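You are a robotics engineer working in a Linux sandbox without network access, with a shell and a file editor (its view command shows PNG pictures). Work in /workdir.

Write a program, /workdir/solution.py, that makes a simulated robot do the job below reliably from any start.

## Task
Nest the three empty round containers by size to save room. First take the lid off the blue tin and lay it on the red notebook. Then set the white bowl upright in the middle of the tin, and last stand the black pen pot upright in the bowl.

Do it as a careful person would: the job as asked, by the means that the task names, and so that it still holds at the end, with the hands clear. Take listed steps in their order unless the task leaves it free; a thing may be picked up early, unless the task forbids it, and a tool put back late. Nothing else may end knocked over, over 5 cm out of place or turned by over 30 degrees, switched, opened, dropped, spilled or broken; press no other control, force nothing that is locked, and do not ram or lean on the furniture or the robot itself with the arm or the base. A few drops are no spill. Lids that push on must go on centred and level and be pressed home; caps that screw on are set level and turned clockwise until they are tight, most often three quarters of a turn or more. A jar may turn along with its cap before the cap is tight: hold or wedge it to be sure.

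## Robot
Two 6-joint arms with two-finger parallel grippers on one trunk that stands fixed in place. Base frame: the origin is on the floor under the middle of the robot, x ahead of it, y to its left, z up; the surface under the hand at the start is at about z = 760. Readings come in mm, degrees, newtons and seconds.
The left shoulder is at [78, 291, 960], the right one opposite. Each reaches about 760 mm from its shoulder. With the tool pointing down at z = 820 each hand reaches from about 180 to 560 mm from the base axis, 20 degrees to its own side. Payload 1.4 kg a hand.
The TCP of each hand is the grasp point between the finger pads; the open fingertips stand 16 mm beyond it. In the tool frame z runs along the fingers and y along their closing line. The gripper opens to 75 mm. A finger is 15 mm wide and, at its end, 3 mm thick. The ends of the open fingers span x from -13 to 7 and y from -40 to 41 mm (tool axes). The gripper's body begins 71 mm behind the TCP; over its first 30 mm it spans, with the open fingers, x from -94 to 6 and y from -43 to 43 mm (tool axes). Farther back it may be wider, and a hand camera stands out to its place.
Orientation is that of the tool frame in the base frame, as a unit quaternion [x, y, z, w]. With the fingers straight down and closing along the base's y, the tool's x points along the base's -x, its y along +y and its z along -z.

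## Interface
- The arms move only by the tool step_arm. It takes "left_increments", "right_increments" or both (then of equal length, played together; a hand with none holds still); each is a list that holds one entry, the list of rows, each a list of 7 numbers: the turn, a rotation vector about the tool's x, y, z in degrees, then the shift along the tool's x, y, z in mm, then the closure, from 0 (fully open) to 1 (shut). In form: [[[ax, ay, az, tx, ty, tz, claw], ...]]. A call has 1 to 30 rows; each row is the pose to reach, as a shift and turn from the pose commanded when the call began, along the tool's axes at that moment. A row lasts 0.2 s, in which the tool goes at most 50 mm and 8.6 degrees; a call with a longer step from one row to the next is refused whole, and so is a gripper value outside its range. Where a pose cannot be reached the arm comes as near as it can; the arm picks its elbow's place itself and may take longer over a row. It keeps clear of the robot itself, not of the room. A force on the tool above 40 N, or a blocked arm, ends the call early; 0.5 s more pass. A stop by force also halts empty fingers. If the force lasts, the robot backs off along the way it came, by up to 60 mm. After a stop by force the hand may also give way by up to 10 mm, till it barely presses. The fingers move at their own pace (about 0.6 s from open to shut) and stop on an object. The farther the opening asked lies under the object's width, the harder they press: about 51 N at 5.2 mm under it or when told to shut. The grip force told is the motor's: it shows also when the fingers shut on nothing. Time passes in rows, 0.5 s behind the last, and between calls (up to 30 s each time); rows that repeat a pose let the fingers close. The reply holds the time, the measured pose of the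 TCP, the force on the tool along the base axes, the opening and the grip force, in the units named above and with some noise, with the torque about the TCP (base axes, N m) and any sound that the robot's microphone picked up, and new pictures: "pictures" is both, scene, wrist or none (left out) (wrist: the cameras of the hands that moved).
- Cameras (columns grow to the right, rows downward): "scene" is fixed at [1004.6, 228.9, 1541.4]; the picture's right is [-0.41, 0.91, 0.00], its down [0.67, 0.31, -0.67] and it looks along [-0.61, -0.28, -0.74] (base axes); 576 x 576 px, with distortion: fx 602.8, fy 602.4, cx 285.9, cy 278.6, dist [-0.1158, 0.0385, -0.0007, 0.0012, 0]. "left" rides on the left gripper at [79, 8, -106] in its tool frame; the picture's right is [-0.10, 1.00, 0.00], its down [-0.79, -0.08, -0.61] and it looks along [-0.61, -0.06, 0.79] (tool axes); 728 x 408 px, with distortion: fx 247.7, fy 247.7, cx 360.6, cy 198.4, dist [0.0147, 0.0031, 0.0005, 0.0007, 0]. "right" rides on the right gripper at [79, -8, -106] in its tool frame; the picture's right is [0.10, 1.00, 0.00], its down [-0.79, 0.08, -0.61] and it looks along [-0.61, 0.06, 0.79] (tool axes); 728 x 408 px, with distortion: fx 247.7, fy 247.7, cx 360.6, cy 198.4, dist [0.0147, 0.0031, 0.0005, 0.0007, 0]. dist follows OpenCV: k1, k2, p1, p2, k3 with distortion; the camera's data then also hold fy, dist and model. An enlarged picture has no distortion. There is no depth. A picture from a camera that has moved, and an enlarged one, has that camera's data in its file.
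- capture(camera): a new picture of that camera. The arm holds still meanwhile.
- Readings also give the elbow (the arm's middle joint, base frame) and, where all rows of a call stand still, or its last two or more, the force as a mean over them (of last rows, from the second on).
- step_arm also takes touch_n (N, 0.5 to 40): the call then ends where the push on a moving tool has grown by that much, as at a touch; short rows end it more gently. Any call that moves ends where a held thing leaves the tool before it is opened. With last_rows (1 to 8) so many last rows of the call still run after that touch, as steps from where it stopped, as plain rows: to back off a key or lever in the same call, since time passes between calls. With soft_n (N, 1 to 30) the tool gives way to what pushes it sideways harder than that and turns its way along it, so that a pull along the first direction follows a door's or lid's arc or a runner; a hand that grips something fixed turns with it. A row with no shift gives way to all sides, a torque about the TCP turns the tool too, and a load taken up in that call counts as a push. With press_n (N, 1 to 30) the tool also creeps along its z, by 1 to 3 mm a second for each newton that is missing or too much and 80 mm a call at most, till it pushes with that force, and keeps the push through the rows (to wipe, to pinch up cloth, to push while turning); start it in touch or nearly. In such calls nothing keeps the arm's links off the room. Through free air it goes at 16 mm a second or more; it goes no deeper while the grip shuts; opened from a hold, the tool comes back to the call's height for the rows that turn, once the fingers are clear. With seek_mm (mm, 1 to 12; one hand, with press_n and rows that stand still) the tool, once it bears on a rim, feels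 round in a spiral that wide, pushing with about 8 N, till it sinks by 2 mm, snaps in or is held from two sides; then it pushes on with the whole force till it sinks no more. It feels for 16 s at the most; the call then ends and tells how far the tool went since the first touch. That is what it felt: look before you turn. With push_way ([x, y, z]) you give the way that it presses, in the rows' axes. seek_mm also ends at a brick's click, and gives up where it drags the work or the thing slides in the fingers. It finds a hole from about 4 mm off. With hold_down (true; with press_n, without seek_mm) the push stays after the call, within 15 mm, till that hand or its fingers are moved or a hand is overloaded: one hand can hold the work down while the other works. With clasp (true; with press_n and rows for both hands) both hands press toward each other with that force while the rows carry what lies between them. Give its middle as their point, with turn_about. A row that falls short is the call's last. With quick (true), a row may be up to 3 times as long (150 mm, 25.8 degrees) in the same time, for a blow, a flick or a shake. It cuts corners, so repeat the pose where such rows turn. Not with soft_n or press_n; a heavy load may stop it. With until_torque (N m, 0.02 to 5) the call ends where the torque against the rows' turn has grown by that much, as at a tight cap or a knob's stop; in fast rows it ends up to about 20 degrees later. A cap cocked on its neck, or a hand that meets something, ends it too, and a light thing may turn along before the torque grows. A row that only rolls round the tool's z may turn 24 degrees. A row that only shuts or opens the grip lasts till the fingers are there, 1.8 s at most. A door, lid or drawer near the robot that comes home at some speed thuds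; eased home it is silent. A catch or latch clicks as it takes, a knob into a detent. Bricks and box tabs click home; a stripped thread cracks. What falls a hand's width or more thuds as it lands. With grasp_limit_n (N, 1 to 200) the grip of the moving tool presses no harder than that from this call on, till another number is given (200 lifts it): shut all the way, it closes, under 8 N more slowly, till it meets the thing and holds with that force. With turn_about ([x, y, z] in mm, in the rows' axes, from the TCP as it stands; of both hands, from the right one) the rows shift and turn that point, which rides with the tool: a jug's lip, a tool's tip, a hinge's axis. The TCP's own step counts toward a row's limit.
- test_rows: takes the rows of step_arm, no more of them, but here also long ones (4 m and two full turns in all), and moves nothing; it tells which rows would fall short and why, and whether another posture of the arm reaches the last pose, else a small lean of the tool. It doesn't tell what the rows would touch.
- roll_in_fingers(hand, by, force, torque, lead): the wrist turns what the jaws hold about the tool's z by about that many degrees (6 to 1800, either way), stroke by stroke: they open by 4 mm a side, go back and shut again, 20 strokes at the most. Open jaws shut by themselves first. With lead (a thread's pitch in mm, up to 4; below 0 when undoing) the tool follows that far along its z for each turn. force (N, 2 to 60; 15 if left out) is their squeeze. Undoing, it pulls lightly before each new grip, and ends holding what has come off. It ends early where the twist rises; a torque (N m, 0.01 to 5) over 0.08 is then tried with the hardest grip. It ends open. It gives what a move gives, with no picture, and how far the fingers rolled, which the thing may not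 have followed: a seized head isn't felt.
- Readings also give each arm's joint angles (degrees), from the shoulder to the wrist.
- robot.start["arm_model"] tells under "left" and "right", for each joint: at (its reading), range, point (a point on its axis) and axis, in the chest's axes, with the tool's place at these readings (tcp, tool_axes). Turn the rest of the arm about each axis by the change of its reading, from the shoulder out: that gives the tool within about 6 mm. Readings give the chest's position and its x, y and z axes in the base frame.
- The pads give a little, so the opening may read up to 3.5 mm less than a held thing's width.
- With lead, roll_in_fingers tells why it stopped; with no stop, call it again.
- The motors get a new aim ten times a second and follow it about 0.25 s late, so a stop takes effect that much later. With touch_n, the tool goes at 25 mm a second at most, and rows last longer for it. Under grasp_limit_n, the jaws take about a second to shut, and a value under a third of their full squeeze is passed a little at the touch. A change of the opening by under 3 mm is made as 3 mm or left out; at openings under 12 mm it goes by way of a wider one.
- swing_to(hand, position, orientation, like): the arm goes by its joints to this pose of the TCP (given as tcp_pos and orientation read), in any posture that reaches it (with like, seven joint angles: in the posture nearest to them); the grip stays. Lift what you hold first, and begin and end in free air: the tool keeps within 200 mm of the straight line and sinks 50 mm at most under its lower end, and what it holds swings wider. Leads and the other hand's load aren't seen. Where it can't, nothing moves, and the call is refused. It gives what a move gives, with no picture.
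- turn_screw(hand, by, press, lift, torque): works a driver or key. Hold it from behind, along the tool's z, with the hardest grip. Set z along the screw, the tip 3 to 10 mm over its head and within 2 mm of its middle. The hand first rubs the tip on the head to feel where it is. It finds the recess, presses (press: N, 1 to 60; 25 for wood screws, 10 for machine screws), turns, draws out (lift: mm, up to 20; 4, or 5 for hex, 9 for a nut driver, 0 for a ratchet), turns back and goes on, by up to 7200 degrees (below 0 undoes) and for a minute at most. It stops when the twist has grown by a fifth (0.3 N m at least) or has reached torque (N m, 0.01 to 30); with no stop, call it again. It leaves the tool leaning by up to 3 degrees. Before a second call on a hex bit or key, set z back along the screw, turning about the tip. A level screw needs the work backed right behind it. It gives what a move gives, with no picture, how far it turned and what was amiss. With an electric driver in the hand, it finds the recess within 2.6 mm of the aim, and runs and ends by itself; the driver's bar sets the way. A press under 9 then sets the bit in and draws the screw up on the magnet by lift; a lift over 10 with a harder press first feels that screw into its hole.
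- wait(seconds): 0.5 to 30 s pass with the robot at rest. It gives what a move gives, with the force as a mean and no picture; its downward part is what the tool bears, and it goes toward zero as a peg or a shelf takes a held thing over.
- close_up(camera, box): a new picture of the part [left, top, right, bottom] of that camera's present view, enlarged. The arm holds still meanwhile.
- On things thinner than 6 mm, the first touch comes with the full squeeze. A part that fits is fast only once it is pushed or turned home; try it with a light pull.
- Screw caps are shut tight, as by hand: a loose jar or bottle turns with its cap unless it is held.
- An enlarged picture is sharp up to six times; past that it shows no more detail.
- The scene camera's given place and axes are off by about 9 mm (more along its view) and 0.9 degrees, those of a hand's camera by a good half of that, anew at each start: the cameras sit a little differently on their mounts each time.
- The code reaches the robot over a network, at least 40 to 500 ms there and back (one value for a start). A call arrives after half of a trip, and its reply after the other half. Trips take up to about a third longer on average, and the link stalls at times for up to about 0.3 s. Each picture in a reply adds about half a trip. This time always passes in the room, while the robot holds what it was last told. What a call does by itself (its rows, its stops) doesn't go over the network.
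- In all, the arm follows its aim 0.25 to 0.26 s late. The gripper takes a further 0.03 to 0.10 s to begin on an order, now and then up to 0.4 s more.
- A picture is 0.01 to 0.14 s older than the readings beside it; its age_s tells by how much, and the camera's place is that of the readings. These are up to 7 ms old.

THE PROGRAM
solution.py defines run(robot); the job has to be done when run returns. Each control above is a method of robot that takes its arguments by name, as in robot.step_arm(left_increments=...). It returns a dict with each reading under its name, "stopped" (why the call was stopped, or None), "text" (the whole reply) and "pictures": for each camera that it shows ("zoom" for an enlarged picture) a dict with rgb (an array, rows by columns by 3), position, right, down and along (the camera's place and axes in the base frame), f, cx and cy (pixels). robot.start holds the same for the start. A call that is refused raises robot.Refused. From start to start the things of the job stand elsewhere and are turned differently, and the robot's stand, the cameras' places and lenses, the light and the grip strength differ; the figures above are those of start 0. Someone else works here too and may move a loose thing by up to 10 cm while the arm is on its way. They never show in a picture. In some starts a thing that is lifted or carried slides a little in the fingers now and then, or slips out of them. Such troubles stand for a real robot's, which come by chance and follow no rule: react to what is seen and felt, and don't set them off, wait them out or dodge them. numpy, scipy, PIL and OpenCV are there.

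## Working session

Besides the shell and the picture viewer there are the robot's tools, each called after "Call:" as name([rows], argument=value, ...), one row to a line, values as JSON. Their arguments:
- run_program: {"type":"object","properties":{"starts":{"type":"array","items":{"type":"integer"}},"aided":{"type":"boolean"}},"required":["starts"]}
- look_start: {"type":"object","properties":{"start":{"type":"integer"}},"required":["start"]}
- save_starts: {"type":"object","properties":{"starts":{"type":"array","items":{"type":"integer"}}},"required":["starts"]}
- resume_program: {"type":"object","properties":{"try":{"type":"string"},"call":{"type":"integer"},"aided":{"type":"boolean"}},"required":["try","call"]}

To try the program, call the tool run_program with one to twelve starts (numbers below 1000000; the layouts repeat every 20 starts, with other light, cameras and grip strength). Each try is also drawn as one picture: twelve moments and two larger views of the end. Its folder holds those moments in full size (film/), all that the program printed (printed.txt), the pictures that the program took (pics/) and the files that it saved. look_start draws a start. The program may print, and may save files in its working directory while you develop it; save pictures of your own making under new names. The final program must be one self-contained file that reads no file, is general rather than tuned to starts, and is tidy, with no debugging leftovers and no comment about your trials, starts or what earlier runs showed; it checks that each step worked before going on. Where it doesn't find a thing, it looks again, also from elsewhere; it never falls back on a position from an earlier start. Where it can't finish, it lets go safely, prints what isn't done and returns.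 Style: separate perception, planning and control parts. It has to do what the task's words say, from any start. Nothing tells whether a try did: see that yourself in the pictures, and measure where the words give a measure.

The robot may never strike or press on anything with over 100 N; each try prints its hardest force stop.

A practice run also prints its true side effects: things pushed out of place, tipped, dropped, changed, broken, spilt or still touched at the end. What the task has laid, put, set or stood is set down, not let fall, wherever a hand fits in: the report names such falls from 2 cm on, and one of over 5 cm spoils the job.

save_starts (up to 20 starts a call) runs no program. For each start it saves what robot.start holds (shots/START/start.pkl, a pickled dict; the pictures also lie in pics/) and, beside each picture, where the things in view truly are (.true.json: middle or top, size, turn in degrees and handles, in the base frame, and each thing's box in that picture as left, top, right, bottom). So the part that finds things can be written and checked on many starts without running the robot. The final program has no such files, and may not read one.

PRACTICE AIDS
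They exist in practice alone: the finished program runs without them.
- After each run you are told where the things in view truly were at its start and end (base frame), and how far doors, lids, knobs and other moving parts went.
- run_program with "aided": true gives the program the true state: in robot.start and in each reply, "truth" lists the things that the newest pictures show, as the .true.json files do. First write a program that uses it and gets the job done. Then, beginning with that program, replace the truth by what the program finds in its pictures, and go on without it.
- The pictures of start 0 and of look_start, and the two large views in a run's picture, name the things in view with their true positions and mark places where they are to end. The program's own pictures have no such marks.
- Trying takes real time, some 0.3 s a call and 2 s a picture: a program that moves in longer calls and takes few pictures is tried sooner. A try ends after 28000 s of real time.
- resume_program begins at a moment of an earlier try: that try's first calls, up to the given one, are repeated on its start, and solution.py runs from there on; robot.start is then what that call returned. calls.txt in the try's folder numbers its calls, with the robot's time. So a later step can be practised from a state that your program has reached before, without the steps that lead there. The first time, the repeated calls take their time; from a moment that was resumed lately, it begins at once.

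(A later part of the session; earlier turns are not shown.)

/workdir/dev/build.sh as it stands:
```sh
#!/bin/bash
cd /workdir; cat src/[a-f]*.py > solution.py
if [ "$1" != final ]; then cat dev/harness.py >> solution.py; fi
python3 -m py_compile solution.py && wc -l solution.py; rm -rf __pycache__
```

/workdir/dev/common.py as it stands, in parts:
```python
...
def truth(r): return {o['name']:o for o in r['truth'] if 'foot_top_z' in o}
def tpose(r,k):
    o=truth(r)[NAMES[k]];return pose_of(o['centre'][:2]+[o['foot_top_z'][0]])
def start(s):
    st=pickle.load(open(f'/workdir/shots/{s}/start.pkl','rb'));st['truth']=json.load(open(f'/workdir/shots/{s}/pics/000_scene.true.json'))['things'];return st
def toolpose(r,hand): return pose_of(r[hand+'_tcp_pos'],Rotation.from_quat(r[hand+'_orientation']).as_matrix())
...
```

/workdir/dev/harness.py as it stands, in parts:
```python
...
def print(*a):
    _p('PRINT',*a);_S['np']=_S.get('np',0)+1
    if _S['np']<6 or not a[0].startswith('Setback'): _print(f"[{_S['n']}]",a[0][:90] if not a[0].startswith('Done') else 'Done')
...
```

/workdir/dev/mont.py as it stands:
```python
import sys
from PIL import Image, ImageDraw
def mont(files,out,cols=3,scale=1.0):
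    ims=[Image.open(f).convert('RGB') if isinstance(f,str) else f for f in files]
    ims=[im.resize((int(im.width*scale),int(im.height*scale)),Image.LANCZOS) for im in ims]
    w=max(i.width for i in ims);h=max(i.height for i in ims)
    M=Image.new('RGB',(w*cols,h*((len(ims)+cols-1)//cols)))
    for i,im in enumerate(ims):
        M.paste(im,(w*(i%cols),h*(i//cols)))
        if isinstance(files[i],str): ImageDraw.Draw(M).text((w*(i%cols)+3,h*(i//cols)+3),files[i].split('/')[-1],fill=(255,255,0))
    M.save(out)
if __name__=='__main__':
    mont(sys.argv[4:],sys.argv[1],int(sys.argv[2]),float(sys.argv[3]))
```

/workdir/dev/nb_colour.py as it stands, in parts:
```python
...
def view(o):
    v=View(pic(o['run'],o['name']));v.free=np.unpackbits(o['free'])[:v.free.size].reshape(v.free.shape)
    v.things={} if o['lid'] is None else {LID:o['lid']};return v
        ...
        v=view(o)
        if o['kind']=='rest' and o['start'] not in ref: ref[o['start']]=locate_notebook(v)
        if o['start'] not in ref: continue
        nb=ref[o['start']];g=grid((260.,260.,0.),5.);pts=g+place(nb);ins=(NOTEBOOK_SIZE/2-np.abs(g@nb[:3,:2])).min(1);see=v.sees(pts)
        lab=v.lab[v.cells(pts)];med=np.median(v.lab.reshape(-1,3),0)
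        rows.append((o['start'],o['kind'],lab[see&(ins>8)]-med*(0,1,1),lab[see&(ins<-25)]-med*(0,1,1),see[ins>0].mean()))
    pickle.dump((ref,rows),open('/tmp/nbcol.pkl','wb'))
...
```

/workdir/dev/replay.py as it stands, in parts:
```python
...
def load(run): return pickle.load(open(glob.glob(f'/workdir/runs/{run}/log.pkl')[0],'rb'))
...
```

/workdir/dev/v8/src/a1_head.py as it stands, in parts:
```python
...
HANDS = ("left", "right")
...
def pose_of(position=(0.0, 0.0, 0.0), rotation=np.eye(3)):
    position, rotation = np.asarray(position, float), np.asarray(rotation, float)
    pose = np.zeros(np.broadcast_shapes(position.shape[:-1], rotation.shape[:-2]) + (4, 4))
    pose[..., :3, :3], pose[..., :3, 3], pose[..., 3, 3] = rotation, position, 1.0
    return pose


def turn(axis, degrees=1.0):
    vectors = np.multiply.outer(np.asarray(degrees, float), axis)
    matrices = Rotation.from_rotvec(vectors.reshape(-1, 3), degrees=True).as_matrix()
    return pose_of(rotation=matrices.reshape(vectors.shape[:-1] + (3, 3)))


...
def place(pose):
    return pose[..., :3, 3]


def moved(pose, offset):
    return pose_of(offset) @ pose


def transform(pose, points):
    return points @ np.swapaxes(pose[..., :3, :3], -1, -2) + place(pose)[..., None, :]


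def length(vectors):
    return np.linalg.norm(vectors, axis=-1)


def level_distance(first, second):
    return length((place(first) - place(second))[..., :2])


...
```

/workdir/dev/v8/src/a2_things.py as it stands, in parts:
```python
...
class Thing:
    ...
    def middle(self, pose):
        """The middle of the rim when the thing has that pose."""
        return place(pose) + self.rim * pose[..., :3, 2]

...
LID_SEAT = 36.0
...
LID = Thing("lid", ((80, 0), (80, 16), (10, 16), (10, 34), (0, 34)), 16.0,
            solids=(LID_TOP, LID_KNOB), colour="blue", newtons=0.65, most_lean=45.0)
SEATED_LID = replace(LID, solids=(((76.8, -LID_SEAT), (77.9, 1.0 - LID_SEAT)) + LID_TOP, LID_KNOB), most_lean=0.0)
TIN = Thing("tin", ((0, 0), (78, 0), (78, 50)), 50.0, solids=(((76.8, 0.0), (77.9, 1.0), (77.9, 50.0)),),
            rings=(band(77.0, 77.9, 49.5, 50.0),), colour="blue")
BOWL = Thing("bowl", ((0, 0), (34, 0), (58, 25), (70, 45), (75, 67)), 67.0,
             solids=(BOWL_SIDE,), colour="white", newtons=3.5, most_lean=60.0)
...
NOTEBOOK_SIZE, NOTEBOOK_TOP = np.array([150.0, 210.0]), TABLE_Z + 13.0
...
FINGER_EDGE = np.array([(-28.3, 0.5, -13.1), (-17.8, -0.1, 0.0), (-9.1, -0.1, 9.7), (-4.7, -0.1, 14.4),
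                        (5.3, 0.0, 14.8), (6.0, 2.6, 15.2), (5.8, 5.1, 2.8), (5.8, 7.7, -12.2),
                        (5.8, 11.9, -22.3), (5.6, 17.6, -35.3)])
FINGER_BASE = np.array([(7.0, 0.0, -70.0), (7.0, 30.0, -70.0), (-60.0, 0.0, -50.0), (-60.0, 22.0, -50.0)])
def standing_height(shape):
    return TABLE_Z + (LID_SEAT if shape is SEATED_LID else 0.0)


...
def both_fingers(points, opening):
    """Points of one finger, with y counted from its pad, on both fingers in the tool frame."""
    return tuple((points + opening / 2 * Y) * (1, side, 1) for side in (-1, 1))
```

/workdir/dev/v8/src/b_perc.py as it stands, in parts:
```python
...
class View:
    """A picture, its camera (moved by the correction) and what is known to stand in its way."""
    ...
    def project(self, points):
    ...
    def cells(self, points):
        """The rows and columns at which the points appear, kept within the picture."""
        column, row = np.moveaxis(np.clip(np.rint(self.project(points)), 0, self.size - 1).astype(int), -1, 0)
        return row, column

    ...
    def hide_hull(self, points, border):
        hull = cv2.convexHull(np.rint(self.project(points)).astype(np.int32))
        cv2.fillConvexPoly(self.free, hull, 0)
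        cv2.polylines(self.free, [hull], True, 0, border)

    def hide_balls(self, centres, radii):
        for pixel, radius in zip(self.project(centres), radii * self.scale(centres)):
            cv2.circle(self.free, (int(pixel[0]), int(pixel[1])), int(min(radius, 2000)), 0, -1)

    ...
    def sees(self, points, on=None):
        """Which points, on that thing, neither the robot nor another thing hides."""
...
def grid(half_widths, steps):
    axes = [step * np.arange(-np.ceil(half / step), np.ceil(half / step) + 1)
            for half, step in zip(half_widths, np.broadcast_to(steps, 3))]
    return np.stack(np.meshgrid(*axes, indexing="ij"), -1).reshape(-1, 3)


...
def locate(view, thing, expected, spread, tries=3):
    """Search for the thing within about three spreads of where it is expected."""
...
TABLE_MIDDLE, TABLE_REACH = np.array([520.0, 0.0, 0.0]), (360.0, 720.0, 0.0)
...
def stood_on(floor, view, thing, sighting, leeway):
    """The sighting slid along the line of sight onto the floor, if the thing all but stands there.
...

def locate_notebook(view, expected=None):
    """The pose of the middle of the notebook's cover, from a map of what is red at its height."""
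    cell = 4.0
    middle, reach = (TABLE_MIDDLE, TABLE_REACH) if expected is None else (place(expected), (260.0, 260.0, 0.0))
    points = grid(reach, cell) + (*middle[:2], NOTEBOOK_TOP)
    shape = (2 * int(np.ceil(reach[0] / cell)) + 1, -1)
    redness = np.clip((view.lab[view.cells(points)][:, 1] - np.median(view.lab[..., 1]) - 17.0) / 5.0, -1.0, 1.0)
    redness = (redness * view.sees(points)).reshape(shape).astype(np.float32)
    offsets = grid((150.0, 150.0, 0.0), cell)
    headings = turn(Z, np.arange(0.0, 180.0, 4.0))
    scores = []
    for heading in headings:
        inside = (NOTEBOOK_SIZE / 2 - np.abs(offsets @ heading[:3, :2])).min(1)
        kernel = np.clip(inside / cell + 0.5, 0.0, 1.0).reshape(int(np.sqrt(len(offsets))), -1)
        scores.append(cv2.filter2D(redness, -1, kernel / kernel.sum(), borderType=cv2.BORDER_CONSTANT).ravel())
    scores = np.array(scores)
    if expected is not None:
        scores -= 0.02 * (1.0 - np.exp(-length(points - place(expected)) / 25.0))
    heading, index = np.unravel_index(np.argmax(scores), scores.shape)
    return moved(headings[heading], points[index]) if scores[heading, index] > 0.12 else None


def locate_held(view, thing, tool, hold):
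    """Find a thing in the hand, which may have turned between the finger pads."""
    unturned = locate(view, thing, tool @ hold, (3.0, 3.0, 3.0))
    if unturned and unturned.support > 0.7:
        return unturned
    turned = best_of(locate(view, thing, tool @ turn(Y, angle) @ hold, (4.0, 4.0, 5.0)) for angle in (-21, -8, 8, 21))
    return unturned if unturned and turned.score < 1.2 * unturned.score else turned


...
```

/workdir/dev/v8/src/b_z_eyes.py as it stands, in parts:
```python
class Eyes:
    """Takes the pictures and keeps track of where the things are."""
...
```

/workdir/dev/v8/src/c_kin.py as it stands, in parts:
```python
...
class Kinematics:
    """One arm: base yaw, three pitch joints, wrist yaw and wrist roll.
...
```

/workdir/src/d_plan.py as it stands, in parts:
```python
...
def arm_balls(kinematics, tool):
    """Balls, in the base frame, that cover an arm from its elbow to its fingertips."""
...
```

```bash
cd /workdir/dev; python3 - <<'E'
import re
s=open('nb_colour.py').read()
s=s.replace("""        if o['kind']=='rest' and o['start'] not in ref: ref[o['start']]=locate_notebook(v)
""","""        if o['kind']=='rest' and o['start'] not in ref:
            nb=locate_notebook(v)
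            if nb is None or level_distance(nb,o['true'])>35: print('odd',o['run'],o['name'],None if nb is None else place(nb),place(o['true']))
            else: ref[o['start']]=nb
""")
open('nb_colour.py','w').write(s)
E
python3 nb_colour.py
```

```text
758 {'rest': 180, 'held': 286, 'lying': 292}
odd 017_start9 004_scene [ 536. -520.  773.] [ 552. -488.  773.]
odd 017_start9 012_scene [ 536. -520.  773.] [ 552. -488.  773.]
odd 017_start9 015_scene [ 536. -520.  773.] [ 552. -488.  773.]
odd 017_start9 045_scene [ 536. -520.  773.] [ 552. -488.  773.]
odd 017_start9 048_scene [ 536. -520.  773.] [ 552. -488.  773.]
odd 023_start115 005_scene [ 296. -396.  773.] [ 313. -356.  773.]
odd 023_start115 016_scene [ 296. -396.  773.] [ 313. -356.  773.]
odd 019_start119 004_scene [412. -76. 773.] [378. -85. 773.]
odd 019_start119 014_scene [412. -76. 773.] [378. -85. 773.]
odd 016_start1 144_scene None [ 364. -330.  773.]
odd 024_start112 004_scene [ 272. -240.  773.] [ 295. -292.  773.]
odd 024_start112 015_scene [ 272. -236.  773.] [ 295. -292.  773.]
odd 024_start122 004_scene [ 288. -328.  773.] [ 329. -288.  773.]
odd 024_start122 014_scene [ 288. -328.  773.] [ 329. -288.  773.]
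odd 027_start130 003_scene [ 276. -352.  773.] [ 262. -398.  773.]
odd 027_start130 013_scene [ 276. -352.  773.] [ 262. -398.  773.]
0 notebook p30: [-2.8  8.5 23.3 44.3] table p90: [10.3 17.8 18.3 18.8] gap [-11.2  -0.7   8.   34. ]
0.3 notebook p30: [-1.4 19.7 22.4 38.2] table p90: [ 7.8 13.7 20.8 24. ] gap [-8.3  8.2 14.5 30.1]
0.5 notebook p30: [-0.4 17.2 21.4 34.7] table p90: [ 6.4 17.3 29.1 33.2] gap [-6.5  2.2 11.5 27.9]
0.7 notebook p30: [ 0.7 14.6 20.2 30.8] table p90: [ 6.  22.5 37.5 44. ] gap [-16.3  -6.8   3.9  24.1]
0.9 notebook p30: [ 1.8 11.2 14.8 26.3] table p90: [ 6.7 28.3 46.4 54.7] gap [-31.6 -20.4  -5.9  19. ]
visible [0.1 0.2 0.3] [0.2 0.2 0.3]
```

```bash
cd /workdir/dev; sed -i "s/level_distance(nb,o\['true'\])>35/level_distance(nb,o['true'])>70/" nb_colour.py; python3 nb_colour.py | head -3; python3 - <<'E'
import pickle,numpy as np
np.set_printoptions(precision=1,suppress=True)
ref,rows=pickle.load(open('/tmp/nbcol.pkl','rb'));rows=[r for r in rows if len(r[2])>30]
for kb in (0,.2,.3,.4,.5,.7):
    f=lambda l:l[:,1]-kb*np.abs(l[:,2])
    lo=np.array([np.percentile(f(r[2]),30) for r in rows]);hi=np.array([np.percentile(f(r[3]),90) for r in rows])
    print(kb,'notebook p30:',np.percentile(lo,[0,1,5,50]),'table p90:',np.percentile(hi,[50,95,99,100]),'gap',np.percentile(lo-hi,[0,1,5,50]))
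f=lambda l:l[:,1]-.4*np.abs(l[:,2])
lo=np.array([np.percentile(f(r[2]),30) for r in rows])
for i in np.argsort(lo)[:14]: print(rows[i][0],rows[i][1],len(rows[i][2]),round(lo[i],1),np.median(rows[i][2],0),round(rows[i][4],2))
E
```

```text
758 {'rest': 180, 'held': 286, 'lying': 292}
odd 016_start1 144_scene None [ 364. -330.  773.]
0 notebook p30: [-2.8  7.6 20.7 44.1] table p90: [10.4 16.3 18.2 18.8] gap [-11.7  -5.2   5.2  33.6]
0 notebook p30: [-2.8  7.6 20.7 44.1] table p90: [10.4 16.3 18.2 18.8] gap [-11.7  -5.2   5.2  33.6]
0.2 notebook p30: [-5.2 -3.1 20.4 39.9] table p90: [ 8.1 13.5 14.2 15.2] gap [-15.7 -10.6   7.4  32. ]
0.3 notebook p30: [-10.1  -7.9  19.5  37.8] table p90: [ 7.1 11.9 12.3 13.8] gap [-20.8 -16.6   8.5  31.1]
0.4 notebook p30: [-16.1 -14.5  18.3  35.7] table p90: [ 6.2 10.  10.7 12.4] gap [-25.9 -21.8   9.3  30.1]
0.5 notebook p30: [-22.5 -20.6  17.1  33.9] table p90: [ 5.5  8.2  9.9 11.1] gap [-31.  -27.9   9.7  29. ]
0.7 notebook p30: [-37.  -33.1  14.5  29.7] table p90: [4.1 6.5 8.5 9.3] gap [-43.5 -38.9   9.9  26. ]
119 lying 1010 -16.1 [ 56.1  11.3 -57.2] 0.98
119 lying 1010 -16.1 [ 56.1  11.1 -57.2] 0.98
119 lying 1010 -16.0 [ 56.1  11.3 -57. ] 0.98
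119 lying 1010 -15.9 [ 56.1  11.2 -56.9] 0.98
130 lying 1003 -15.1 [ 57.1  15.5 -62.9] 0.97
128 rest 1039 -15.1 [ 55.3   4.9 -41.2] 1.0
130 lying 1003 -14.9 [ 57.3  15.7 -62.6] 0.97
130 lying 1003 -14.7 [ 57.2  15.6 -62.8] 0.97
130 lying 1003 -14.3 [ 56.3  15.9 -61.8] 0.97
111 lying 744 -13.4 [ 46.6   9.8 -41.3] 0.76
111 lying 781 -13.3 [ 46.5   9.4 -41.7] 0.79
111 lying 743 -13.1 [ 46.4   9.6 -41.2] 0.76
111 lying 635 -12.9 [ 46.1  13.9 -37.3] 0.68
9 lying 454 -12.2 [ 57.6  13.9 -45.6] 0.47
```

```bash
cd /workdir/dev; cat > nb_try.py <<'E'
from nb_colour import *
ref,_=pickle.load(open('/tmp/nbcol.pkl','rb'))
def maps(view,middle,reach,cell=4.0):
    points=grid(reach,cell)+(*middle[:2],NOTEBOOK_TOP);shape=(2*int(np.ceil(reach[0]/cell))+1,-1)
    col=(view.lab[view.cells(points)]-np.median(view.lab,(0,1)))
    return points,col.reshape(*shape,3).copy() if 0 else col.reshape(shape[0],-1,3),view.sees(points).reshape(shape)
out=[]
for o in D:
    if o['start'] not in ref: continue
    v=view(o);nb=ref[o['start']];pts,col,see=maps(v,place(nb),(260.,260.,0.))
    ins=((NOTEBOOK_SIZE/2-np.abs((pts-place(nb))@nb[:3,:2])).min(1)>8).reshape(see.shape)
    if (ins&see).sum()>20 and np.mean(col[ins&see][:,2]<-15)>0.2: continue
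    out.append(dict(o,free=None,nb=nb,col=col.astype(np.float16),see=see,ins=ins))
pickle.dump(out,open('/tmp/nbmaps.pkl','wb'));print(len(out))
for kb in (0,.2,.3,.4,.5,.7):
    f=lambda l:l[:,1].astype(float)-kb*np.abs(l[:,2].astype(float));R=[r for r in out if (r['ins']&r['see']).sum()>30]
    lo=np.array([np.percentile(f(r['col'][r['ins']&r['see']]),30) for r in R]);hi=np.array([np.percentile(f(r['col'][~ndimage.binary_dilation(r['ins'],iterations=8)&r['see']]),90) for r in R])
    print(kb,'notebook p30:',np.percentile(lo,[0,1,5,50]),'table p90:',np.percentile(hi,[50,95,99,100]),'gap',np.percentile(lo-hi,[0,1,5,50]))
    if kb==.4:
        for i in np.argsort(lo)[:10]: print('   ',R[i]['run'],R[i]['name'],R[i]['kind'],round(lo[i],1),np.median(R[i]['col'][R[i]['ins']&R[i]['see']],0),round(R[i]['see'][R[i]['ins']].mean(),2))
E
python3 nb_try.py
```

```text
724
0 notebook p30: [-1.9 13.9 23.2 44.6] table p90: [10.5 17.4 18.2 18.8] gap [-12.6   2.7   9.1  34.3]
0.2 notebook p30: [-3.9 10.9 21.8 40.5] table p90: [ 8.1 13.6 14.2 15.2] gap [-12.9   3.3   9.6  32.4]
0.3 notebook p30: [-5.1  9.2 21.2 38.3] table p90: [ 7.1 11.9 12.3 13.8] gap [-12.9   2.5  10.4  31.5]
0.4 notebook p30: [-6.5  7.6 20.3 36.3] table p90: [ 6.3 10.  11.  12.4] gap [-13.2   1.7  11.3  30.4]
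    024_start112 034_scene held -6.5 [-8.3 17.   5.6] 0.29
    018_start100 108_scene lying -3.9 [16.5 17.2  1.5] 0.15
    018_start100 140_scene lying -3.7 [16.7 17.4  1.5] 0.15
    018_start100 103_scene lying -3.4 [16.5 18.   1.7] 0.15
    024_start112 056_scene held 7.1 [-4.6 16.7 17.8] 0.35
    024_start112 113_scene lying 7.2 [-6.6 17.  18.4] 0.39
    024_start112 153_scene lying 7.4 [-6.4 17.  18.3] 0.39
    024_start112 071_scene lying 7.4 [-7.  16.9 18.9] 0.4
    024_start112 052_scene held 8.1 [-3.8 17.7 17.2] 0.37
    024_start112 044_scene held 9.0 [-4.  18.6 16.6] 0.42
0.5 notebook p30: [-7.7  6.  19.9 34.3] table p90: [ 5.5  8.2 10.1 11.1] gap [-13.4   0.9  12.4  29.2]
0.7 notebook p30: [-10.5   2.4  18.4  30.3] table p90: [4.1 6.5 8.6 9.3] gap [-14.3  -1.   14.8  26.3]
```

```bash
cd /workdir/dev; python3 - <<'E'
from nb_colour import *
M=pickle.load(open('/tmp/nbmaps.pkl','rb'));ims=[]
def rect(im,v,p,c):
    q=v.project(transform(p,np.array([(a*75,b*105,0) for a,b in((1,1),(1,-1),(-1,-1),(-1,1))],float)));cv2.polylines(im,[np.int32(q)],True,c,1)
for run,n in (('024_start112','015_scene'),('024_start112','034_scene'),('024_start112','113_scene'),('018_start100','108_scene')):
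    o=[o for o in D if o['run']==run and o['name']==n][0];m=[m for m in M if m['run']==run][0];v=view(o);im=v.rgb.astype(np.uint8).copy();rect(im,v,m['nb'],(0,255,0))
    c=v.project(place(m['nb'])[None])[0].astype(int);x,y=np.clip(c-80,0,416);ims.append(cv2.resize(im[y:y+160,x:x+160],(352,352),interpolation=cv2.INTER_CUBIC))
cv2.imwrite('/tmp/hard.png',np.hstack(ims)[...,::-1])
E
```

```text
(no output)
```

View /tmp/hard.png

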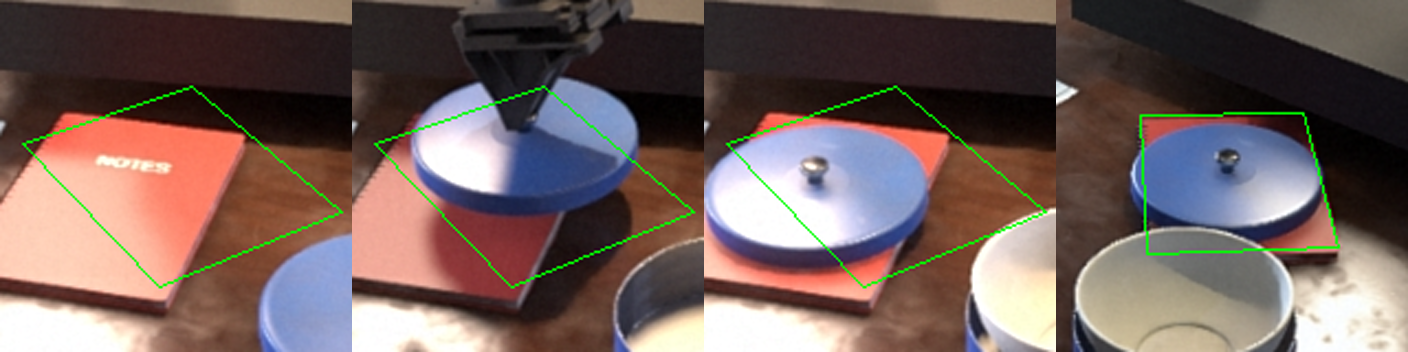

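```bash
cd /workdir/dev; python3 - <<'E'
from nb_colour import *
ims=[]
for run,n in (('024_start112','015_scene'),('024_start122','014_scene'),('023_start115','016_scene'),('027_start130','013_scene')):
    o=[o for o in D if o['run']==run and o['name']==n][0];v=view(o)
    c=v.project(place(o['true'])[None])[0].astype(int);x,y=np.clip(c-100,0,376);col=v.lab-np.median(v.lab,(0,1))
    rows=[v.rgb.astype(np.uint8)]
    for r in (np.clip((col[...,1]-17)/5,-1,1),np.clip((col[...,1]-.4*np.abs(col[...,2])-15)/5,-1,1)):
        im=np.uint8(np.dstack([(r+1)*127]*3));im[v.free==0]=(60,0,60);rows.append(im)
    ims.append(np.vstack([cv2.resize(i[y:y+200,x:x+200],(260,260)) for i in rows]))
cv2.imwrite('/tmp/hard.png',np.hstack(ims)[...,::-1])
E
```

```text
(no output)
```

View /tmp/hard.png

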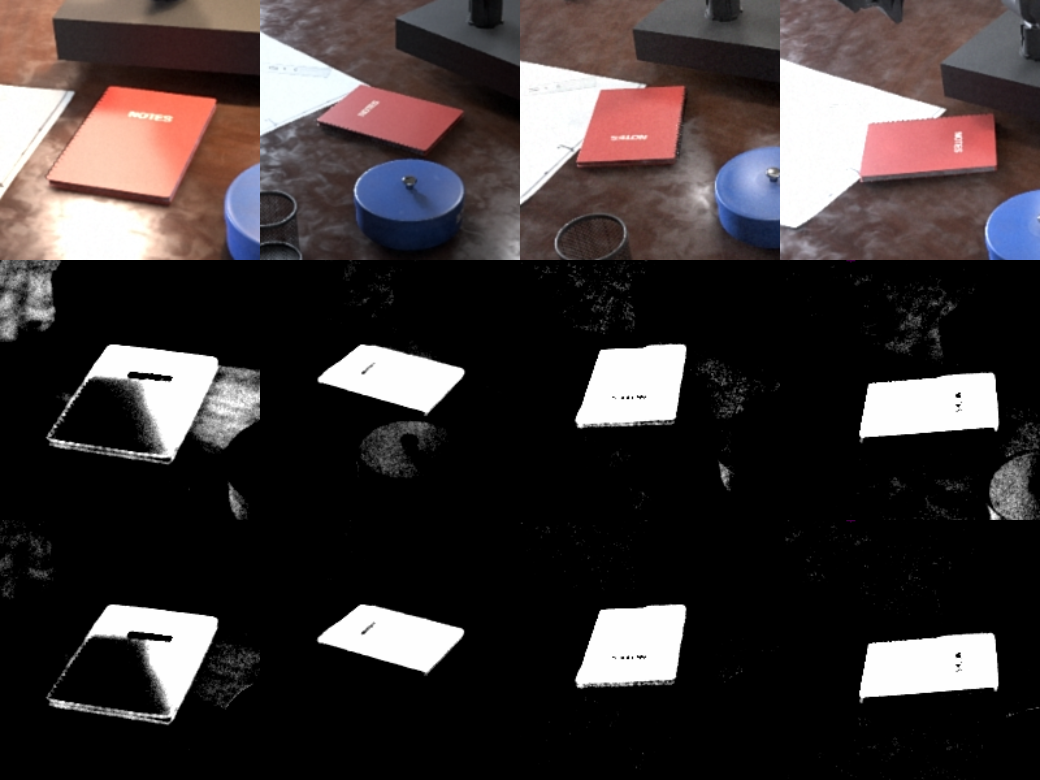

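```bash
cd /workdir; python3 - <<'E'
s=open('src/b_perc.py').read()
a=s.index('def locate_notebook');b=s.index('def locate_held')
new='''def redness(view, points):
    """From -1 to 1, how red the points look; brown is not red, and a point hidden or in glare says little."""
    lightness = view.lab[view.cells(points)][:, 0]
    _, red, yellow = (view.lab[view.cells(points)] - np.median(view.lab, (0, 1))).T
    least = -np.interp(lightness, (55.0, 75.0), (1.0, 0.1))
    return np.clip((red - 0.4 * np.abs(yellow) - 15.0) / 5.0, least, 1.0) * view.sees(points)


def mean_around(image, weights):
    return cv2.filter2D(image, -1, weights / weights.sum(), borderType=cv2.BORDER_CONSTANT).ravel()


def locate_notebook(view, expected=None):
    """The pose of the middle of the notebook's cover: an oblong that is red where its surroundings are not."""
    cell = 4.0
    middle, reach = (TABLE_MIDDLE, TABLE_REACH) if expected is None else (place(expected), (260.0, 260.0, 0.0))
    points = grid(reach, cell) + (*middle[:2], NOTEBOOK_TOP)
    red = redness(view, points).reshape(2 * int(np.ceil(reach[0] / cell)) + 1, -1).astype(np.float32)
    offsets = grid((190.0, 190.0, 0.0), cell)
    headings = turn(Z, np.arange(0.0, 180.0, 4.0))
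    scores = []
    for heading in headings:
        inside = (NOTEBOOK_SIZE / 2 - np.abs(offsets @ heading[:3, :2])).min(1).reshape(int(np.sqrt(len(offsets))), -1)
        cover, border = np.clip(inside / cell + 0.5, 0.0, 1.0), np.abs(inside + 32.0) < 12.0
        scores.append(mean_around(red, cover) - mean_around(red.clip(0.0), border))
    scores = np.array(scores)
    if expected is not None:
        scores -= length(points - place(expected)) / 700.0
    heading, index = np.unravel_index(np.argmax(scores), scores.shape)
    return moved(headings[heading], points[index]) if scores[heading, index] > 0.1 else None


'''
open('/tmp/old_nb.py','w').write(s[a:b].replace('def locate_notebook','def old_notebook'))
open('src/b_perc.py','w').write(s[:a]+new+s[b:])
E
cd dev; cat > nb_eval.py <<'E'
from nb_colour import *
import inspect
exec(open('/tmp/old_nb.py').read())
src=open('/workdir/src/b_perc.py').read();src=src[src.index('def locate_notebook'):src.index('def locate_held')]
exec(src.replace('def locate_notebook','def nb_scores').replace("    heading, index =","    return points,scores\n    heading, index ="))
def head(p): return np.degrees(np.arctan2(p[1,0],p[0,0]))
def dh(a,b): return abs((a-b+90)%180-90)
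part=int(sys.argv[1]);ref={};res=[];cnt={}
for o in D:
    s=o['start']
    if s%2!=part: continue
    v=view(o);st=start(s%20);tin=tpose(st,TIN)
    if o['kind']=='rest' and s not in ref:
        sg=locate(v,SEATED_LID,moved(tin,LID_SEAT*Z),(25,20,3.5))
        if not sg: print('no tin',o['run']);continue
        sg=stood_on(standing_height(SEATED_LID),v,SEATED_LID,sg,4.0);off=(place(sg.pose)-place(tin))*(1,1,0)
        t=time.time();nb=locate_notebook(v);t=time.time()-t;old=old_notebook(v);P,S=nb_scores(v);S=S.max(0)
        ref[s]=nb,off;true=moved(o['true'],off)
        res.append(dict(kind='first',run=o['run'],name=o['name'],err=level_distance(nb,true),olderr=level_distance(old,true),dh=dh(head(nb),o['yaw']),olddh=dh(head(old),o['yaw']),score=S.max(),rival=S[length(P-place(nb))>170].max(),t=t));continue
    if s not in ref or o['kind']=='rest': continue
    nb,off=ref[s];v.things[TIN]=moved(tin,off)
    if o['kind']=='lying':
        b=locate(v,BOWL,moved(tin,off+7*Z),(8,8,3))
        if b and b.support>.7: v.things[BOWL]=b.pose
    g=grid((100.,100.,0.),5.);ins=(NOTEBOOK_SIZE/2-np.abs(g@nb[:3,:2])).min(1)>8;pts=g[ins]+place(nb);see=v.sees(pts)
    if see.sum()>10 and np.mean((v.lab[v.cells(pts[see])]-np.median(v.lab,(0,1)))[:,2]<-15)>.2: continue
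    new,old=locate_notebook(v,nb),old_notebook(v,nb);P,S=nb_scores(v,nb);S=S.max(0);d=length(P-place(nb))
    ang=np.random.default_rng(len(res)).uniform(0,6.28);sh=locate_notebook(v,moved(nb,95*np.array([np.cos(ang),np.sin(ang),0])))
    e=lambda p:np.nan if p is None else level_distance(p,nb)
    res.append(dict(kind=o['kind'],run=o['run'],name=o['name'],err=e(new),olderr=e(old),shifted=e(sh),score=S[d<20].max(),rival=S[d>60].max(),vis=see.mean()))
pickle.dump(res,open(f'/tmp/nbres{part}.pkl','wb'))
E
cat > nb_sum.py <<'E'
import pickle,numpy as np
np.set_printoptions(precision=2,suppress=True,linewidth=200)
R=sum((pickle.load(open(f'/tmp/nbres{k}.pkl','rb')) for k in (0,1)),[])
for kind in('first','held','lying'):
    r=[x for x in R if x['kind']==kind];print(kind,len(r))
    for k in r[0]:
        if k not in('kind','run','name'):
            a=np.array([x[k] for x in r],float);print('   ',k,np.nanpercentile(a,[0,5,50,95,100]),'none',np.isnan(a).sum())
    for x in sorted(r,key=lambda x:-np.nan_to_num(x['err'],nan=999))[:5]: print('     ',{k:(round(float(v),2) if not isinstance(v,str) else v) for k,v in x.items() if k!='kind'})
E
export OMP_NUM_THREADS=1; (timeout 570 python3 nb_eval.py 0 & timeout 570 python3 nb_eval.py 1; wait); python3 nb_sum.py
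```

```text
Traceback (most recent call last):
  File "/workdir/dev/nb_eval.py", line 19, in <module>
    res.append(dict(kind='first',run=o['run'],name=o['name'],err=level_distance(nb,true),olderr=level_distance(old,true),dh=dh(head(nb),o['yaw']),olddh=dh(head(old),o['yaw']),score=S.max(),rival=S[length(P-place(nb))>170].max(),t=t));continue
                                                                 ~~~~~~~~~~~~~~^^^^^^^^^
  File "<string>", line 66, in level_distance
  File "<string>", line 50, in place
TypeError: 'NoneType' object is not subscriptable
Traceback (most recent call last):
  File "/workdir/dev/nb_sum.py", line 3, in <module>
    R=sum((pickle.load(open(f'/tmp/nbres{k}.pkl','rb')) for k in (0,1)),[])
  File "/workdir/dev/nb_sum.py", line 3, in <genexpr>
    R=sum((pickle.load(open(f'/tmp/nbres{k}.pkl','rb')) for k in (0,1)),[])
                       ~~~~^^^^^^^^^^^^^^^^^^^^^^^^^^^
FileNotFoundError: [Errno 2] No such file or directory: '/tmp/nbres1.pkl'
```

```bash
cd /workdir/dev; sed -i "s/    if s%2!=part: continue/    if s%2!=part or o['run']=='016_start1': continue/" nb_eval.py; export OMP_NUM_THREADS=1; timeout 570 python3 nb_eval.py 1; python3 nb_sum.py
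```

```text
first 86
    err [ 0.7   1.11  6.61 14.43 18.69] none 0
    olderr [ 0.7   1.11  6.59 15.03 56.13] none 0
    dh [0. 0. 1. 3. 3.] none 0
    olddh [ 0.  0.  1.  3. 46.] none 0
    score [0.45 0.91 0.97 0.99 0.99] none 0
    rival [0. 0. 0. 0. 0.] none 0
    t [0.29 0.3  0.34 0.37 0.39] none 0
      {'run': '027_start130', 'name': '003_scene', 'err': 18.69, 'olderr': 18.69, 'dh': 1.0, 'olddh': 1.0, 'score': 0.92, 'rival': 0.0, 't': 0.36}
      {'run': '023_start115', 'name': '005_scene', 'err': 18.03, 'olderr': 18.03, 'dh': 1.0, 'olddh': 1.0, 'score': 0.99, 'rival': 0.0, 't': 0.32}
      {'run': '026_start155', 'name': '005_scene', 'err': 16.35, 'olderr': 16.35, 'dh': 1.0, 'olddh': 1.0, 'score': 0.96, 'rival': 0.0, 't': 0.33}
      {'run': '019_start116', 'name': '004_scene', 'err': 14.82, 'olderr': 14.82, 'dh': 1.0, 'olddh': 1.0, 'score': 0.93, 'rival': 0.0, 't': 0.39}
      {'run': '024_start122', 'name': '004_scene', 'err': 14.78, 'olderr': 14.78, 'dh': 3.0, 'olddh': 3.0, 'score': 0.99, 'rival': 0.0, 't': 0.35}
held 286
    err [ 0.    0.    0.    8.   14.42] none 2
    olderr [  0.     0.     0.     8.94 254.06] none 3
    shifted [ 0.08  0.6   3.05  9.75 47.98] none 60
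    score [0.1  0.17 0.29 0.47 0.8 ] none 0
    rival [-0.22 -0.15 -0.03  0.2   0.39] none 0
    vis [0.04 0.14 0.25 0.44 1.  ] none 0
      {'run': '018_start100', 'name': '044_scene', 'err': nan, 'olderr': nan, 'shifted': nan, 'score': 0.1, 'rival': -0.06, 'vis': 0.09}
      {'run': '023_start125', 'name': '042_scene', 'err': nan, 'olderr': nan, 'shifted': nan, 'score': 0.1, 'rival': -0.13, 'vis': 0.04}
      {'run': '017_start9', 'name': '074_scene', 'err': 14.42, 'olderr': 14.42, 'shifted': 10.51, 'score': 0.54, 'rival': 0.39, 'vis': 0.48}
      {'run': '024_start138', 'name': '036_scene', 'err': 8.94, 'olderr': 8.94, 'shifted': 11.04, 'score': 0.39, 'rival': 0.17, 'vis': 0.31}
      {'run': '017_start9', 'name': '084_scene', 'err': 8.94, 'olderr': 14.42, 'shifted': 11.92, 'score': 0.38, 'rival': 0.22, 'vis': 0.28}
lying 259
    err [0.   0.   0.   4.   5.66] none 3
    olderr [  0.     0.     0.     8.94 254.06] none 4
    shifted [ 0.3   0.86  2.79  5.25 10.9 ] none 88
    score [0.03 0.13 0.25 0.3  0.31] none 0
    rival [-0.25 -0.2  -0.08 -0.01  0.04] none 0
    vis [0.07 0.1  0.19 0.23 0.29] none 0
      {'run': '018_start100', 'name': '103_scene', 'err': nan, 'olderr': nan, 'shifted': nan, 'score': 0.03, 'rival': -0.17, 'vis': 0.12}
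      {'run': '018_start100', 'name': '108_scene', 'err': nan, 'olderr': nan, 'shifted': nan, 'score': 0.09, 'rival': -0.08, 'vis': 0.08}
      {'run': '018_start100', 'name': '140_scene', 'err': nan, 'olderr': nan, 'shifted': nan, 'score': 0.09, 'rival': -0.08, 'vis': 0.08}
      {'run': '013_start0', 'name': '145_scene', 'err': 5.66, 'olderr': nan, 'shifted': nan, 'score': 0.11, 'rival': -0.18, 'vis': 0.1}
      {'run': '013_start16', 'name': '109_scene', 'err': 5.66, 'olderr': 5.66, 'shifted': nan, 'score': 0.2, 'rival': -0.21, 'vis': 0.23}
```

Call:
save_starts(starts=[1020,1021,1022,1023,1024,1025,1026,1027,1028,1029,1030,1031,1032,1033,1034,1035,1036,1037,1038,1039])

```text
shots/1020: start.pkl, pics/000_scene.true.json, pics/000_right.true.json, pics/000_left.true.json
shots/1021: start.pkl, pics/000_scene.true.json, pics/000_right.true.json, pics/000_left.true.json
shots/1022: start.pkl, pics/000_scene.true.json, pics/000_right.true.json, pics/000_left.true.json
shots/1023: start.pkl, pics/000_scene.true.json, pics/000_right.true.json, pics/000_left.true.json
shots/1024: start.pkl, pics/000_scene.true.json, pics/000_right.true.json, pics/000_left.true.json
shots/1025: start.pkl, pics/000_scene.true.json, pics/000_right.true.json, pics/000_left.true.json
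shots/1026: start.pkl, pics/000_scene.true.json, pics/000_right.true.json, pics/000_left.true.json
shots/1027: start.pkl, pics/000_scene.true.json, pics/000_right.true.json, pics/000_left.true.json
shots/1028: start.pkl, pics/000_scene.true.json, pics/000_right.true.json, pics/000_left.true.json
shots/1029: start.pkl, pics/000_scene.true.json, pics/000_right.true.json, pics/000_left.true.json
shots/1030: start.pkl, pics/000_scene.true.json, pics/000_right.true.json, pics/000_left.true.json
shots/1031: start.pkl, pics/000_scene.true.json, pics/000_right.true.json, pics/000_left.true.json
shots/1032: start.pkl, pics/000_scene.true.json, pics/000_right.true.json, pics/000_left.true.json
shots/1033: start.pkl, pics/000_scene.true.json, pics/000_right.true.json, pics/000_left.true.json
shots/1034: start.pkl, pics/000_scene.true.json, pics/000_right.true.json, pics/000_left.true.json
shots/1035: start.pkl, pics/000_scene.true.json, pics/000_right.true.json, pics/000_left.true.json
shots/1036: start.pkl, pics/000_scene.true.json, pics/000_right.true.json, pics/000_left.true.json
shots/1037: start.pkl, pics/000_scene.true.json, pics/000_right.true.json, pics/000_left.true.json
shots/1038: start.pkl, pics/000_scene.true.json, pics/000_right.true.json, pics/000_left.true.json
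shots/1039: start.pkl, pics/000_scene.true.json, pics/000_right.true.json, pics/000_left.true.json
```

Call:
save_starts(starts=[1040,1041,1042,1043,1044,1045,1046,1047,1048,1049,1050,1051,1052,1053,1054,1055,1056,1057,1058,1059])

```text
shots/1040: start.pkl, pics/000_scene.true.json, pics/000_right.true.json, pics/000_left.true.json
shots/1041: start.pkl, pics/000_scene.true.json, pics/000_right.true.json, pics/000_left.true.json
shots/1042: start.pkl, pics/000_scene.true.json, pics/000_right.true.json, pics/000_left.true.json
shots/1043: start.pkl, pics/000_scene.true.json, pics/000_right.true.json, pics/000_left.true.json
shots/1044: start.pkl, pics/000_scene.true.json, pics/000_right.true.json, pics/000_left.true.json
shots/1045: start.pkl, pics/000_scene.true.json, pics/000_right.true.json, pics/000_left.true.json
shots/1046: start.pkl, pics/000_scene.true.json, pics/000_right.true.json, pics/000_left.true.json
shots/1047: start.pkl, pics/000_scene.true.json, pics/000_right.true.json, pics/000_left.true.json
shots/1048: start.pkl, pics/000_scene.true.json, pics/000_right.true.json, pics/000_left.true.json
shots/1049: start.pkl, pics/000_scene.true.json, pics/000_right.true.json, pics/000_left.true.json
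shots/1050: start.pkl, pics/000_scene.true.json, pics/000_right.true.json, pics/000_left.true.json
shots/1051: start.pkl, pics/000_scene.true.json, pics/000_right.true.json, pics/000_left.true.json
shots/1052: start.pkl, pics/000_scene.true.json, pics/000_right.true.json, pics/000_left.true.json
shots/1053: start.pkl, pics/000_scene.true.json, pics/000_right.true.json, pics/000_left.true.json
shots/1054: start.pkl, pics/000_scene.true.json, pics/000_right.true.json, pics/000_left.true.json
shots/1055: start.pkl, pics/000_scene.true.json, pics/000_right.true.json, pics/000_left.true.json
shots/1056: start.pkl, pics/000_scene.true.json, pics/000_right.true.json, pics/000_left.true.json
shots/1057: start.pkl, pics/000_scene.true.json, pics/000_right.true.json, pics/000_left.true.json
shots/1058: start.pkl, pics/000_scene.true.json, pics/000_right.true.json, pics/000_left.true.json
shots/1059: start.pkl, pics/000_scene.true.json, pics/000_right.true.json, pics/000_left.true.json
```

```bash
cd /workdir; python3 - <<'E'
s=open('src/b_perc.py').read()
old='''    scores = np.array(scores)
    if expected is not None:
        scores -= length(points - place(expected)) / 700.0
    heading, index = np.unravel_index(np.argmax(scores), scores.shape)
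'''
new='''    scores, doubt = np.array(scores), 0.0 if expected is None else length(points - place(expected)) / 700.0
    heading, index = np.unravel_index(np.argmax(scores - doubt), scores.shape)
'''
assert old in s
s=s.replace(old,new)
old='''    lightness = view.lab[view.cells(points)][:, 0]
    _, red, yellow = (view.lab[view.cells(points)] - np.median(view.lab, (0, 1))).T
    least = -np.interp(lightness, (55.0, 75.0), (1.0, 0.1))
'''
new='''    colours = view.lab[view.cells(points)]
    _, red, yellow = (colours - np.median(view.lab, (0, 1))).T
    least = np.interp(colours[:, 0], (55.0, 75.0), (-1.0, -0.1))
'''
assert old in s
open('src/b_perc.py','w').write(s.replace(old,new))
E
cd dev; sed -i 's/return points,scores\\n/return points,scores-doubt\\n/' nb_eval.py; export OMP_NUM_THREADS=1; (timeout 570 python3 nb_eval.py 0 & timeout 570 python3 nb_eval.py 1; wait); python3 nb_sum.py | grep -v "{'run'"
```

```text
first 86
    err [ 0.7   1.11  6.61 14.43 18.69] none 0
    olderr [ 0.7   1.11  6.59 15.03 56.13] none 0
    dh [0. 0. 1. 3. 3.] none 0
    olddh [ 0.  0.  1.  3. 46.] none 0
    score [0.45 0.91 0.97 0.99 0.99] none 0
    rival [0. 0. 0. 0. 0.] none 0
    t [0.28 0.3  0.32 0.35 0.36] none 0
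held 286
    err [ 0.    0.    0.    8.   14.42] none 0
    olderr [  0.     0.     0.     8.94 254.06] none 3
    shifted [ 0.08  0.6   3.28  9.55 47.98] none 0
    score [0.1  0.17 0.29 0.47 0.8 ] none 0
    rival [-0.22 -0.15 -0.03  0.2   0.39] none 0
    vis [0.04 0.14 0.25 0.44 1.  ] none 0
lying 259
    err [0.   0.   0.   4.   5.66] none 3
    olderr [  0.     0.     0.     8.94 254.06] none 4
    shifted [ 0.3   0.96  2.91  7.63 51.68] none 5
    score [0.03 0.13 0.25 0.3  0.31] none 0
    rival [-0.25 -0.2  -0.08 -0.01  0.04] none 0
    vis [0.07 0.1  0.19 0.23 0.29] none 0
```

```bash
cd /workdir/dev; cat > nb_new.py <<'E'
from common import *
exec(open('/tmp/old_nb.py').read())
def head(p): return np.degrees(np.arctan2(p[1,0],p[0,0]))
def dh(a,b): return abs((a-b+90)%180-90)
rows=[];wr=[]
for s in range(1000,1060):
    st=start(s);T=truth(start(s%20))['notebook'];true=pose_of(T['centre'][:2]+[773.]);v=View(st['pictures']['scene'])
    for h in HANDS: v.hide_balls(*arm_balls(Kinematics(h,st),toolpose(st,h)))
    nb=locate_notebook(v);old=old_notebook(v)
    if nb is None: print(s,'none; old',old is not None,'visible',v.sees(grid((70.,70.,0.),10.)+place(true)).mean());continue
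    vis=v.sees(grid((70.,70.,0.),10.)+place(true)).mean()
    v.things={LID:moved(nb,8*Z)};v.hide_balls(place(nb)+np.array([[0,0,60.],[0,0,110]]),np.array([30.,50.]))
    c=locate_notebook(v,nb);co=old_notebook(v,nb);e=lambda p:np.nan if p is None else level_distance(p,nb)
    rows.append((s,level_distance(nb,true),dh(head(nb),T['yaw']),e(c),e(co),vis))
    if rows[-1][2]>5 or not e(c)<10 or not e(co)<20: print(np.array(rows[-1]))
    w=View(st['pictures']['right']);tool=toolpose(st,'right')
    for part in (*both_fingers(np.vstack([FINGER_EDGE,FINGER_BASE]),75.),Eyes.PALM): w.hide_hull(transform(tool,part),7)
    a=locate_notebook(w);b=old_notebook(w);f=lambda p:np.nan if p is None else level_distance(p,true)
    wr.append((s,w.sees(grid((70.,70.,0.),10.)+place(true)).mean(),f(a),f(b)))
r=np.array(rows);print(len(r),'err,heading,covered,covered(old)',np.nanpercentile(r[:,1:5],[50,95,100],axis=0).T,np.isnan(r).sum(0))
w=np.array(wr);print('hand camera: err new/old',np.nanpercentile(w[:,2:],[50,95,100],axis=0).T,'none',np.isnan(w).sum(0));print(w[~(w[:,2]<45)&((w[:,1]>.3)|(w[:,2]>45))])
E
python3 nb_new.py
```

```text
[1015.     8.1    1.     0.     nan    0.2]
[1019.    25.1    0.    11.3   17.     1. ]
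[1038.    23.2    0.     0.     nan    1. ]
[1057.    15.7    0.     0.   252.3    1. ]
60 err,heading,covered,covered(old) [[ 17.6  32.1  46.7]
 [  1.    3.    3. ]
 [  0.    8.   11.3]
 [  0.    9.3 252.3]] [0 0 0 0 2 0]
hand camera: err new/old [[16.5 35.9 43.7]
 [16.5 35.9 43.7]] none [0 0 0 0]
[]
```

```bash
cd /workdir; dev/build.sh final; awk 'length>120' solution.py | wc -l; grep -nE "pickle|truth|open\(|imwrite|imread|np\.save|np\.load|start0|TODO|debug" solution.py; mkdir -p dev/v9; cp solution.py dev/v9/; cp -r src dev/v9/; diff dev/v8/solution.py solution.py; md5sum solution.py
```

```text
1591 solution.py
0
596a597,608
> def redness(view, points):
>     """From -1 to 1, how red the points look; brown is not red, and a point hidden or in glare says little."""
>     colours = view.lab[view.cells(points)]
>     _, red, yellow = (colours - np.median(view.lab, (0, 1))).T
>     least = np.interp(colours[:, 0], (55.0, 75.0), (-1.0, -0.1))
>     return np.clip((red - 0.4 * np.abs(yellow) - 15.0) / 5.0, least, 1.0) * view.sees(points)
> 
> 
> def mean_around(image, weights):
>     return cv2.filter2D(image, -1, weights / weights.sum(), borderType=cv2.BORDER_CONSTANT).ravel()
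> 
> 
598c610
<     """The pose of the middle of the notebook's cover, from a map of what is red at its height."""
---
>     """The pose of the middle of the notebook's cover: an oblong that is red where its surroundings are not."""
602,605c614,615
<     shape = (2 * int(np.ceil(reach[0] / cell)) + 1, -1)
<     redness = np.clip((view.lab[view.cells(points)][:, 1] - np.median(view.lab[..., 1]) - 17.0) / 5.0, -1.0, 1.0)
<     redness = (redness * view.sees(points)).reshape(shape).astype(np.float32)
<     offsets = grid((150.0, 150.0, 0.0), cell)
---
>     red = redness(view, points).reshape(2 * int(np.ceil(reach[0] / cell)) + 1, -1).astype(np.float32)
>     offsets = grid((190.0, 190.0, 0.0), cell)
609,616c619,624
<         inside = (NOTEBOOK_SIZE / 2 - np.abs(offsets @ heading[:3, :2])).min(1)
<         kernel = np.clip(inside / cell + 0.5, 0.0, 1.0).reshape(int(np.sqrt(len(offsets))), -1)
<         scores.append(cv2.filter2D(redness, -1, kernel / kernel.sum(), borderType=cv2.BORDER_CONSTANT).ravel())
<     scores = np.array(scores)
<     if expected is not None:
<         scores -= 0.02 * (1.0 - np.exp(-length(points - place(expected)) / 25.0))
<     heading, index = np.unravel_index(np.argmax(scores), scores.shape)
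<     return moved(headings[heading], points[index]) if scores[heading, index] > 0.12 else None
---
>         inside = (NOTEBOOK_SIZE / 2 - np.abs(offsets @ heading[:3, :2])).min(1).reshape(int(np.sqrt(len(offsets))), -1)
>         cover, border = np.clip(inside / cell + 0.5, 0.0, 1.0), np.abs(inside + 32.0) < 12.0
>         scores.append(mean_around(red, cover) - mean_around(red.clip(0.0), border))
>     scores, doubt = np.array(scores), 0.0 if expected is None else length(points - place(expected)) / 700.0
>     heading, index = np.unravel_index(np.argmax(scores - doubt), scores.shape)
>     return moved(headings[heading], points[index]) if scores[heading, index] > 0.1 else None
86ff8b8b9264d3326a1d407e24367fdc  solution.py
```

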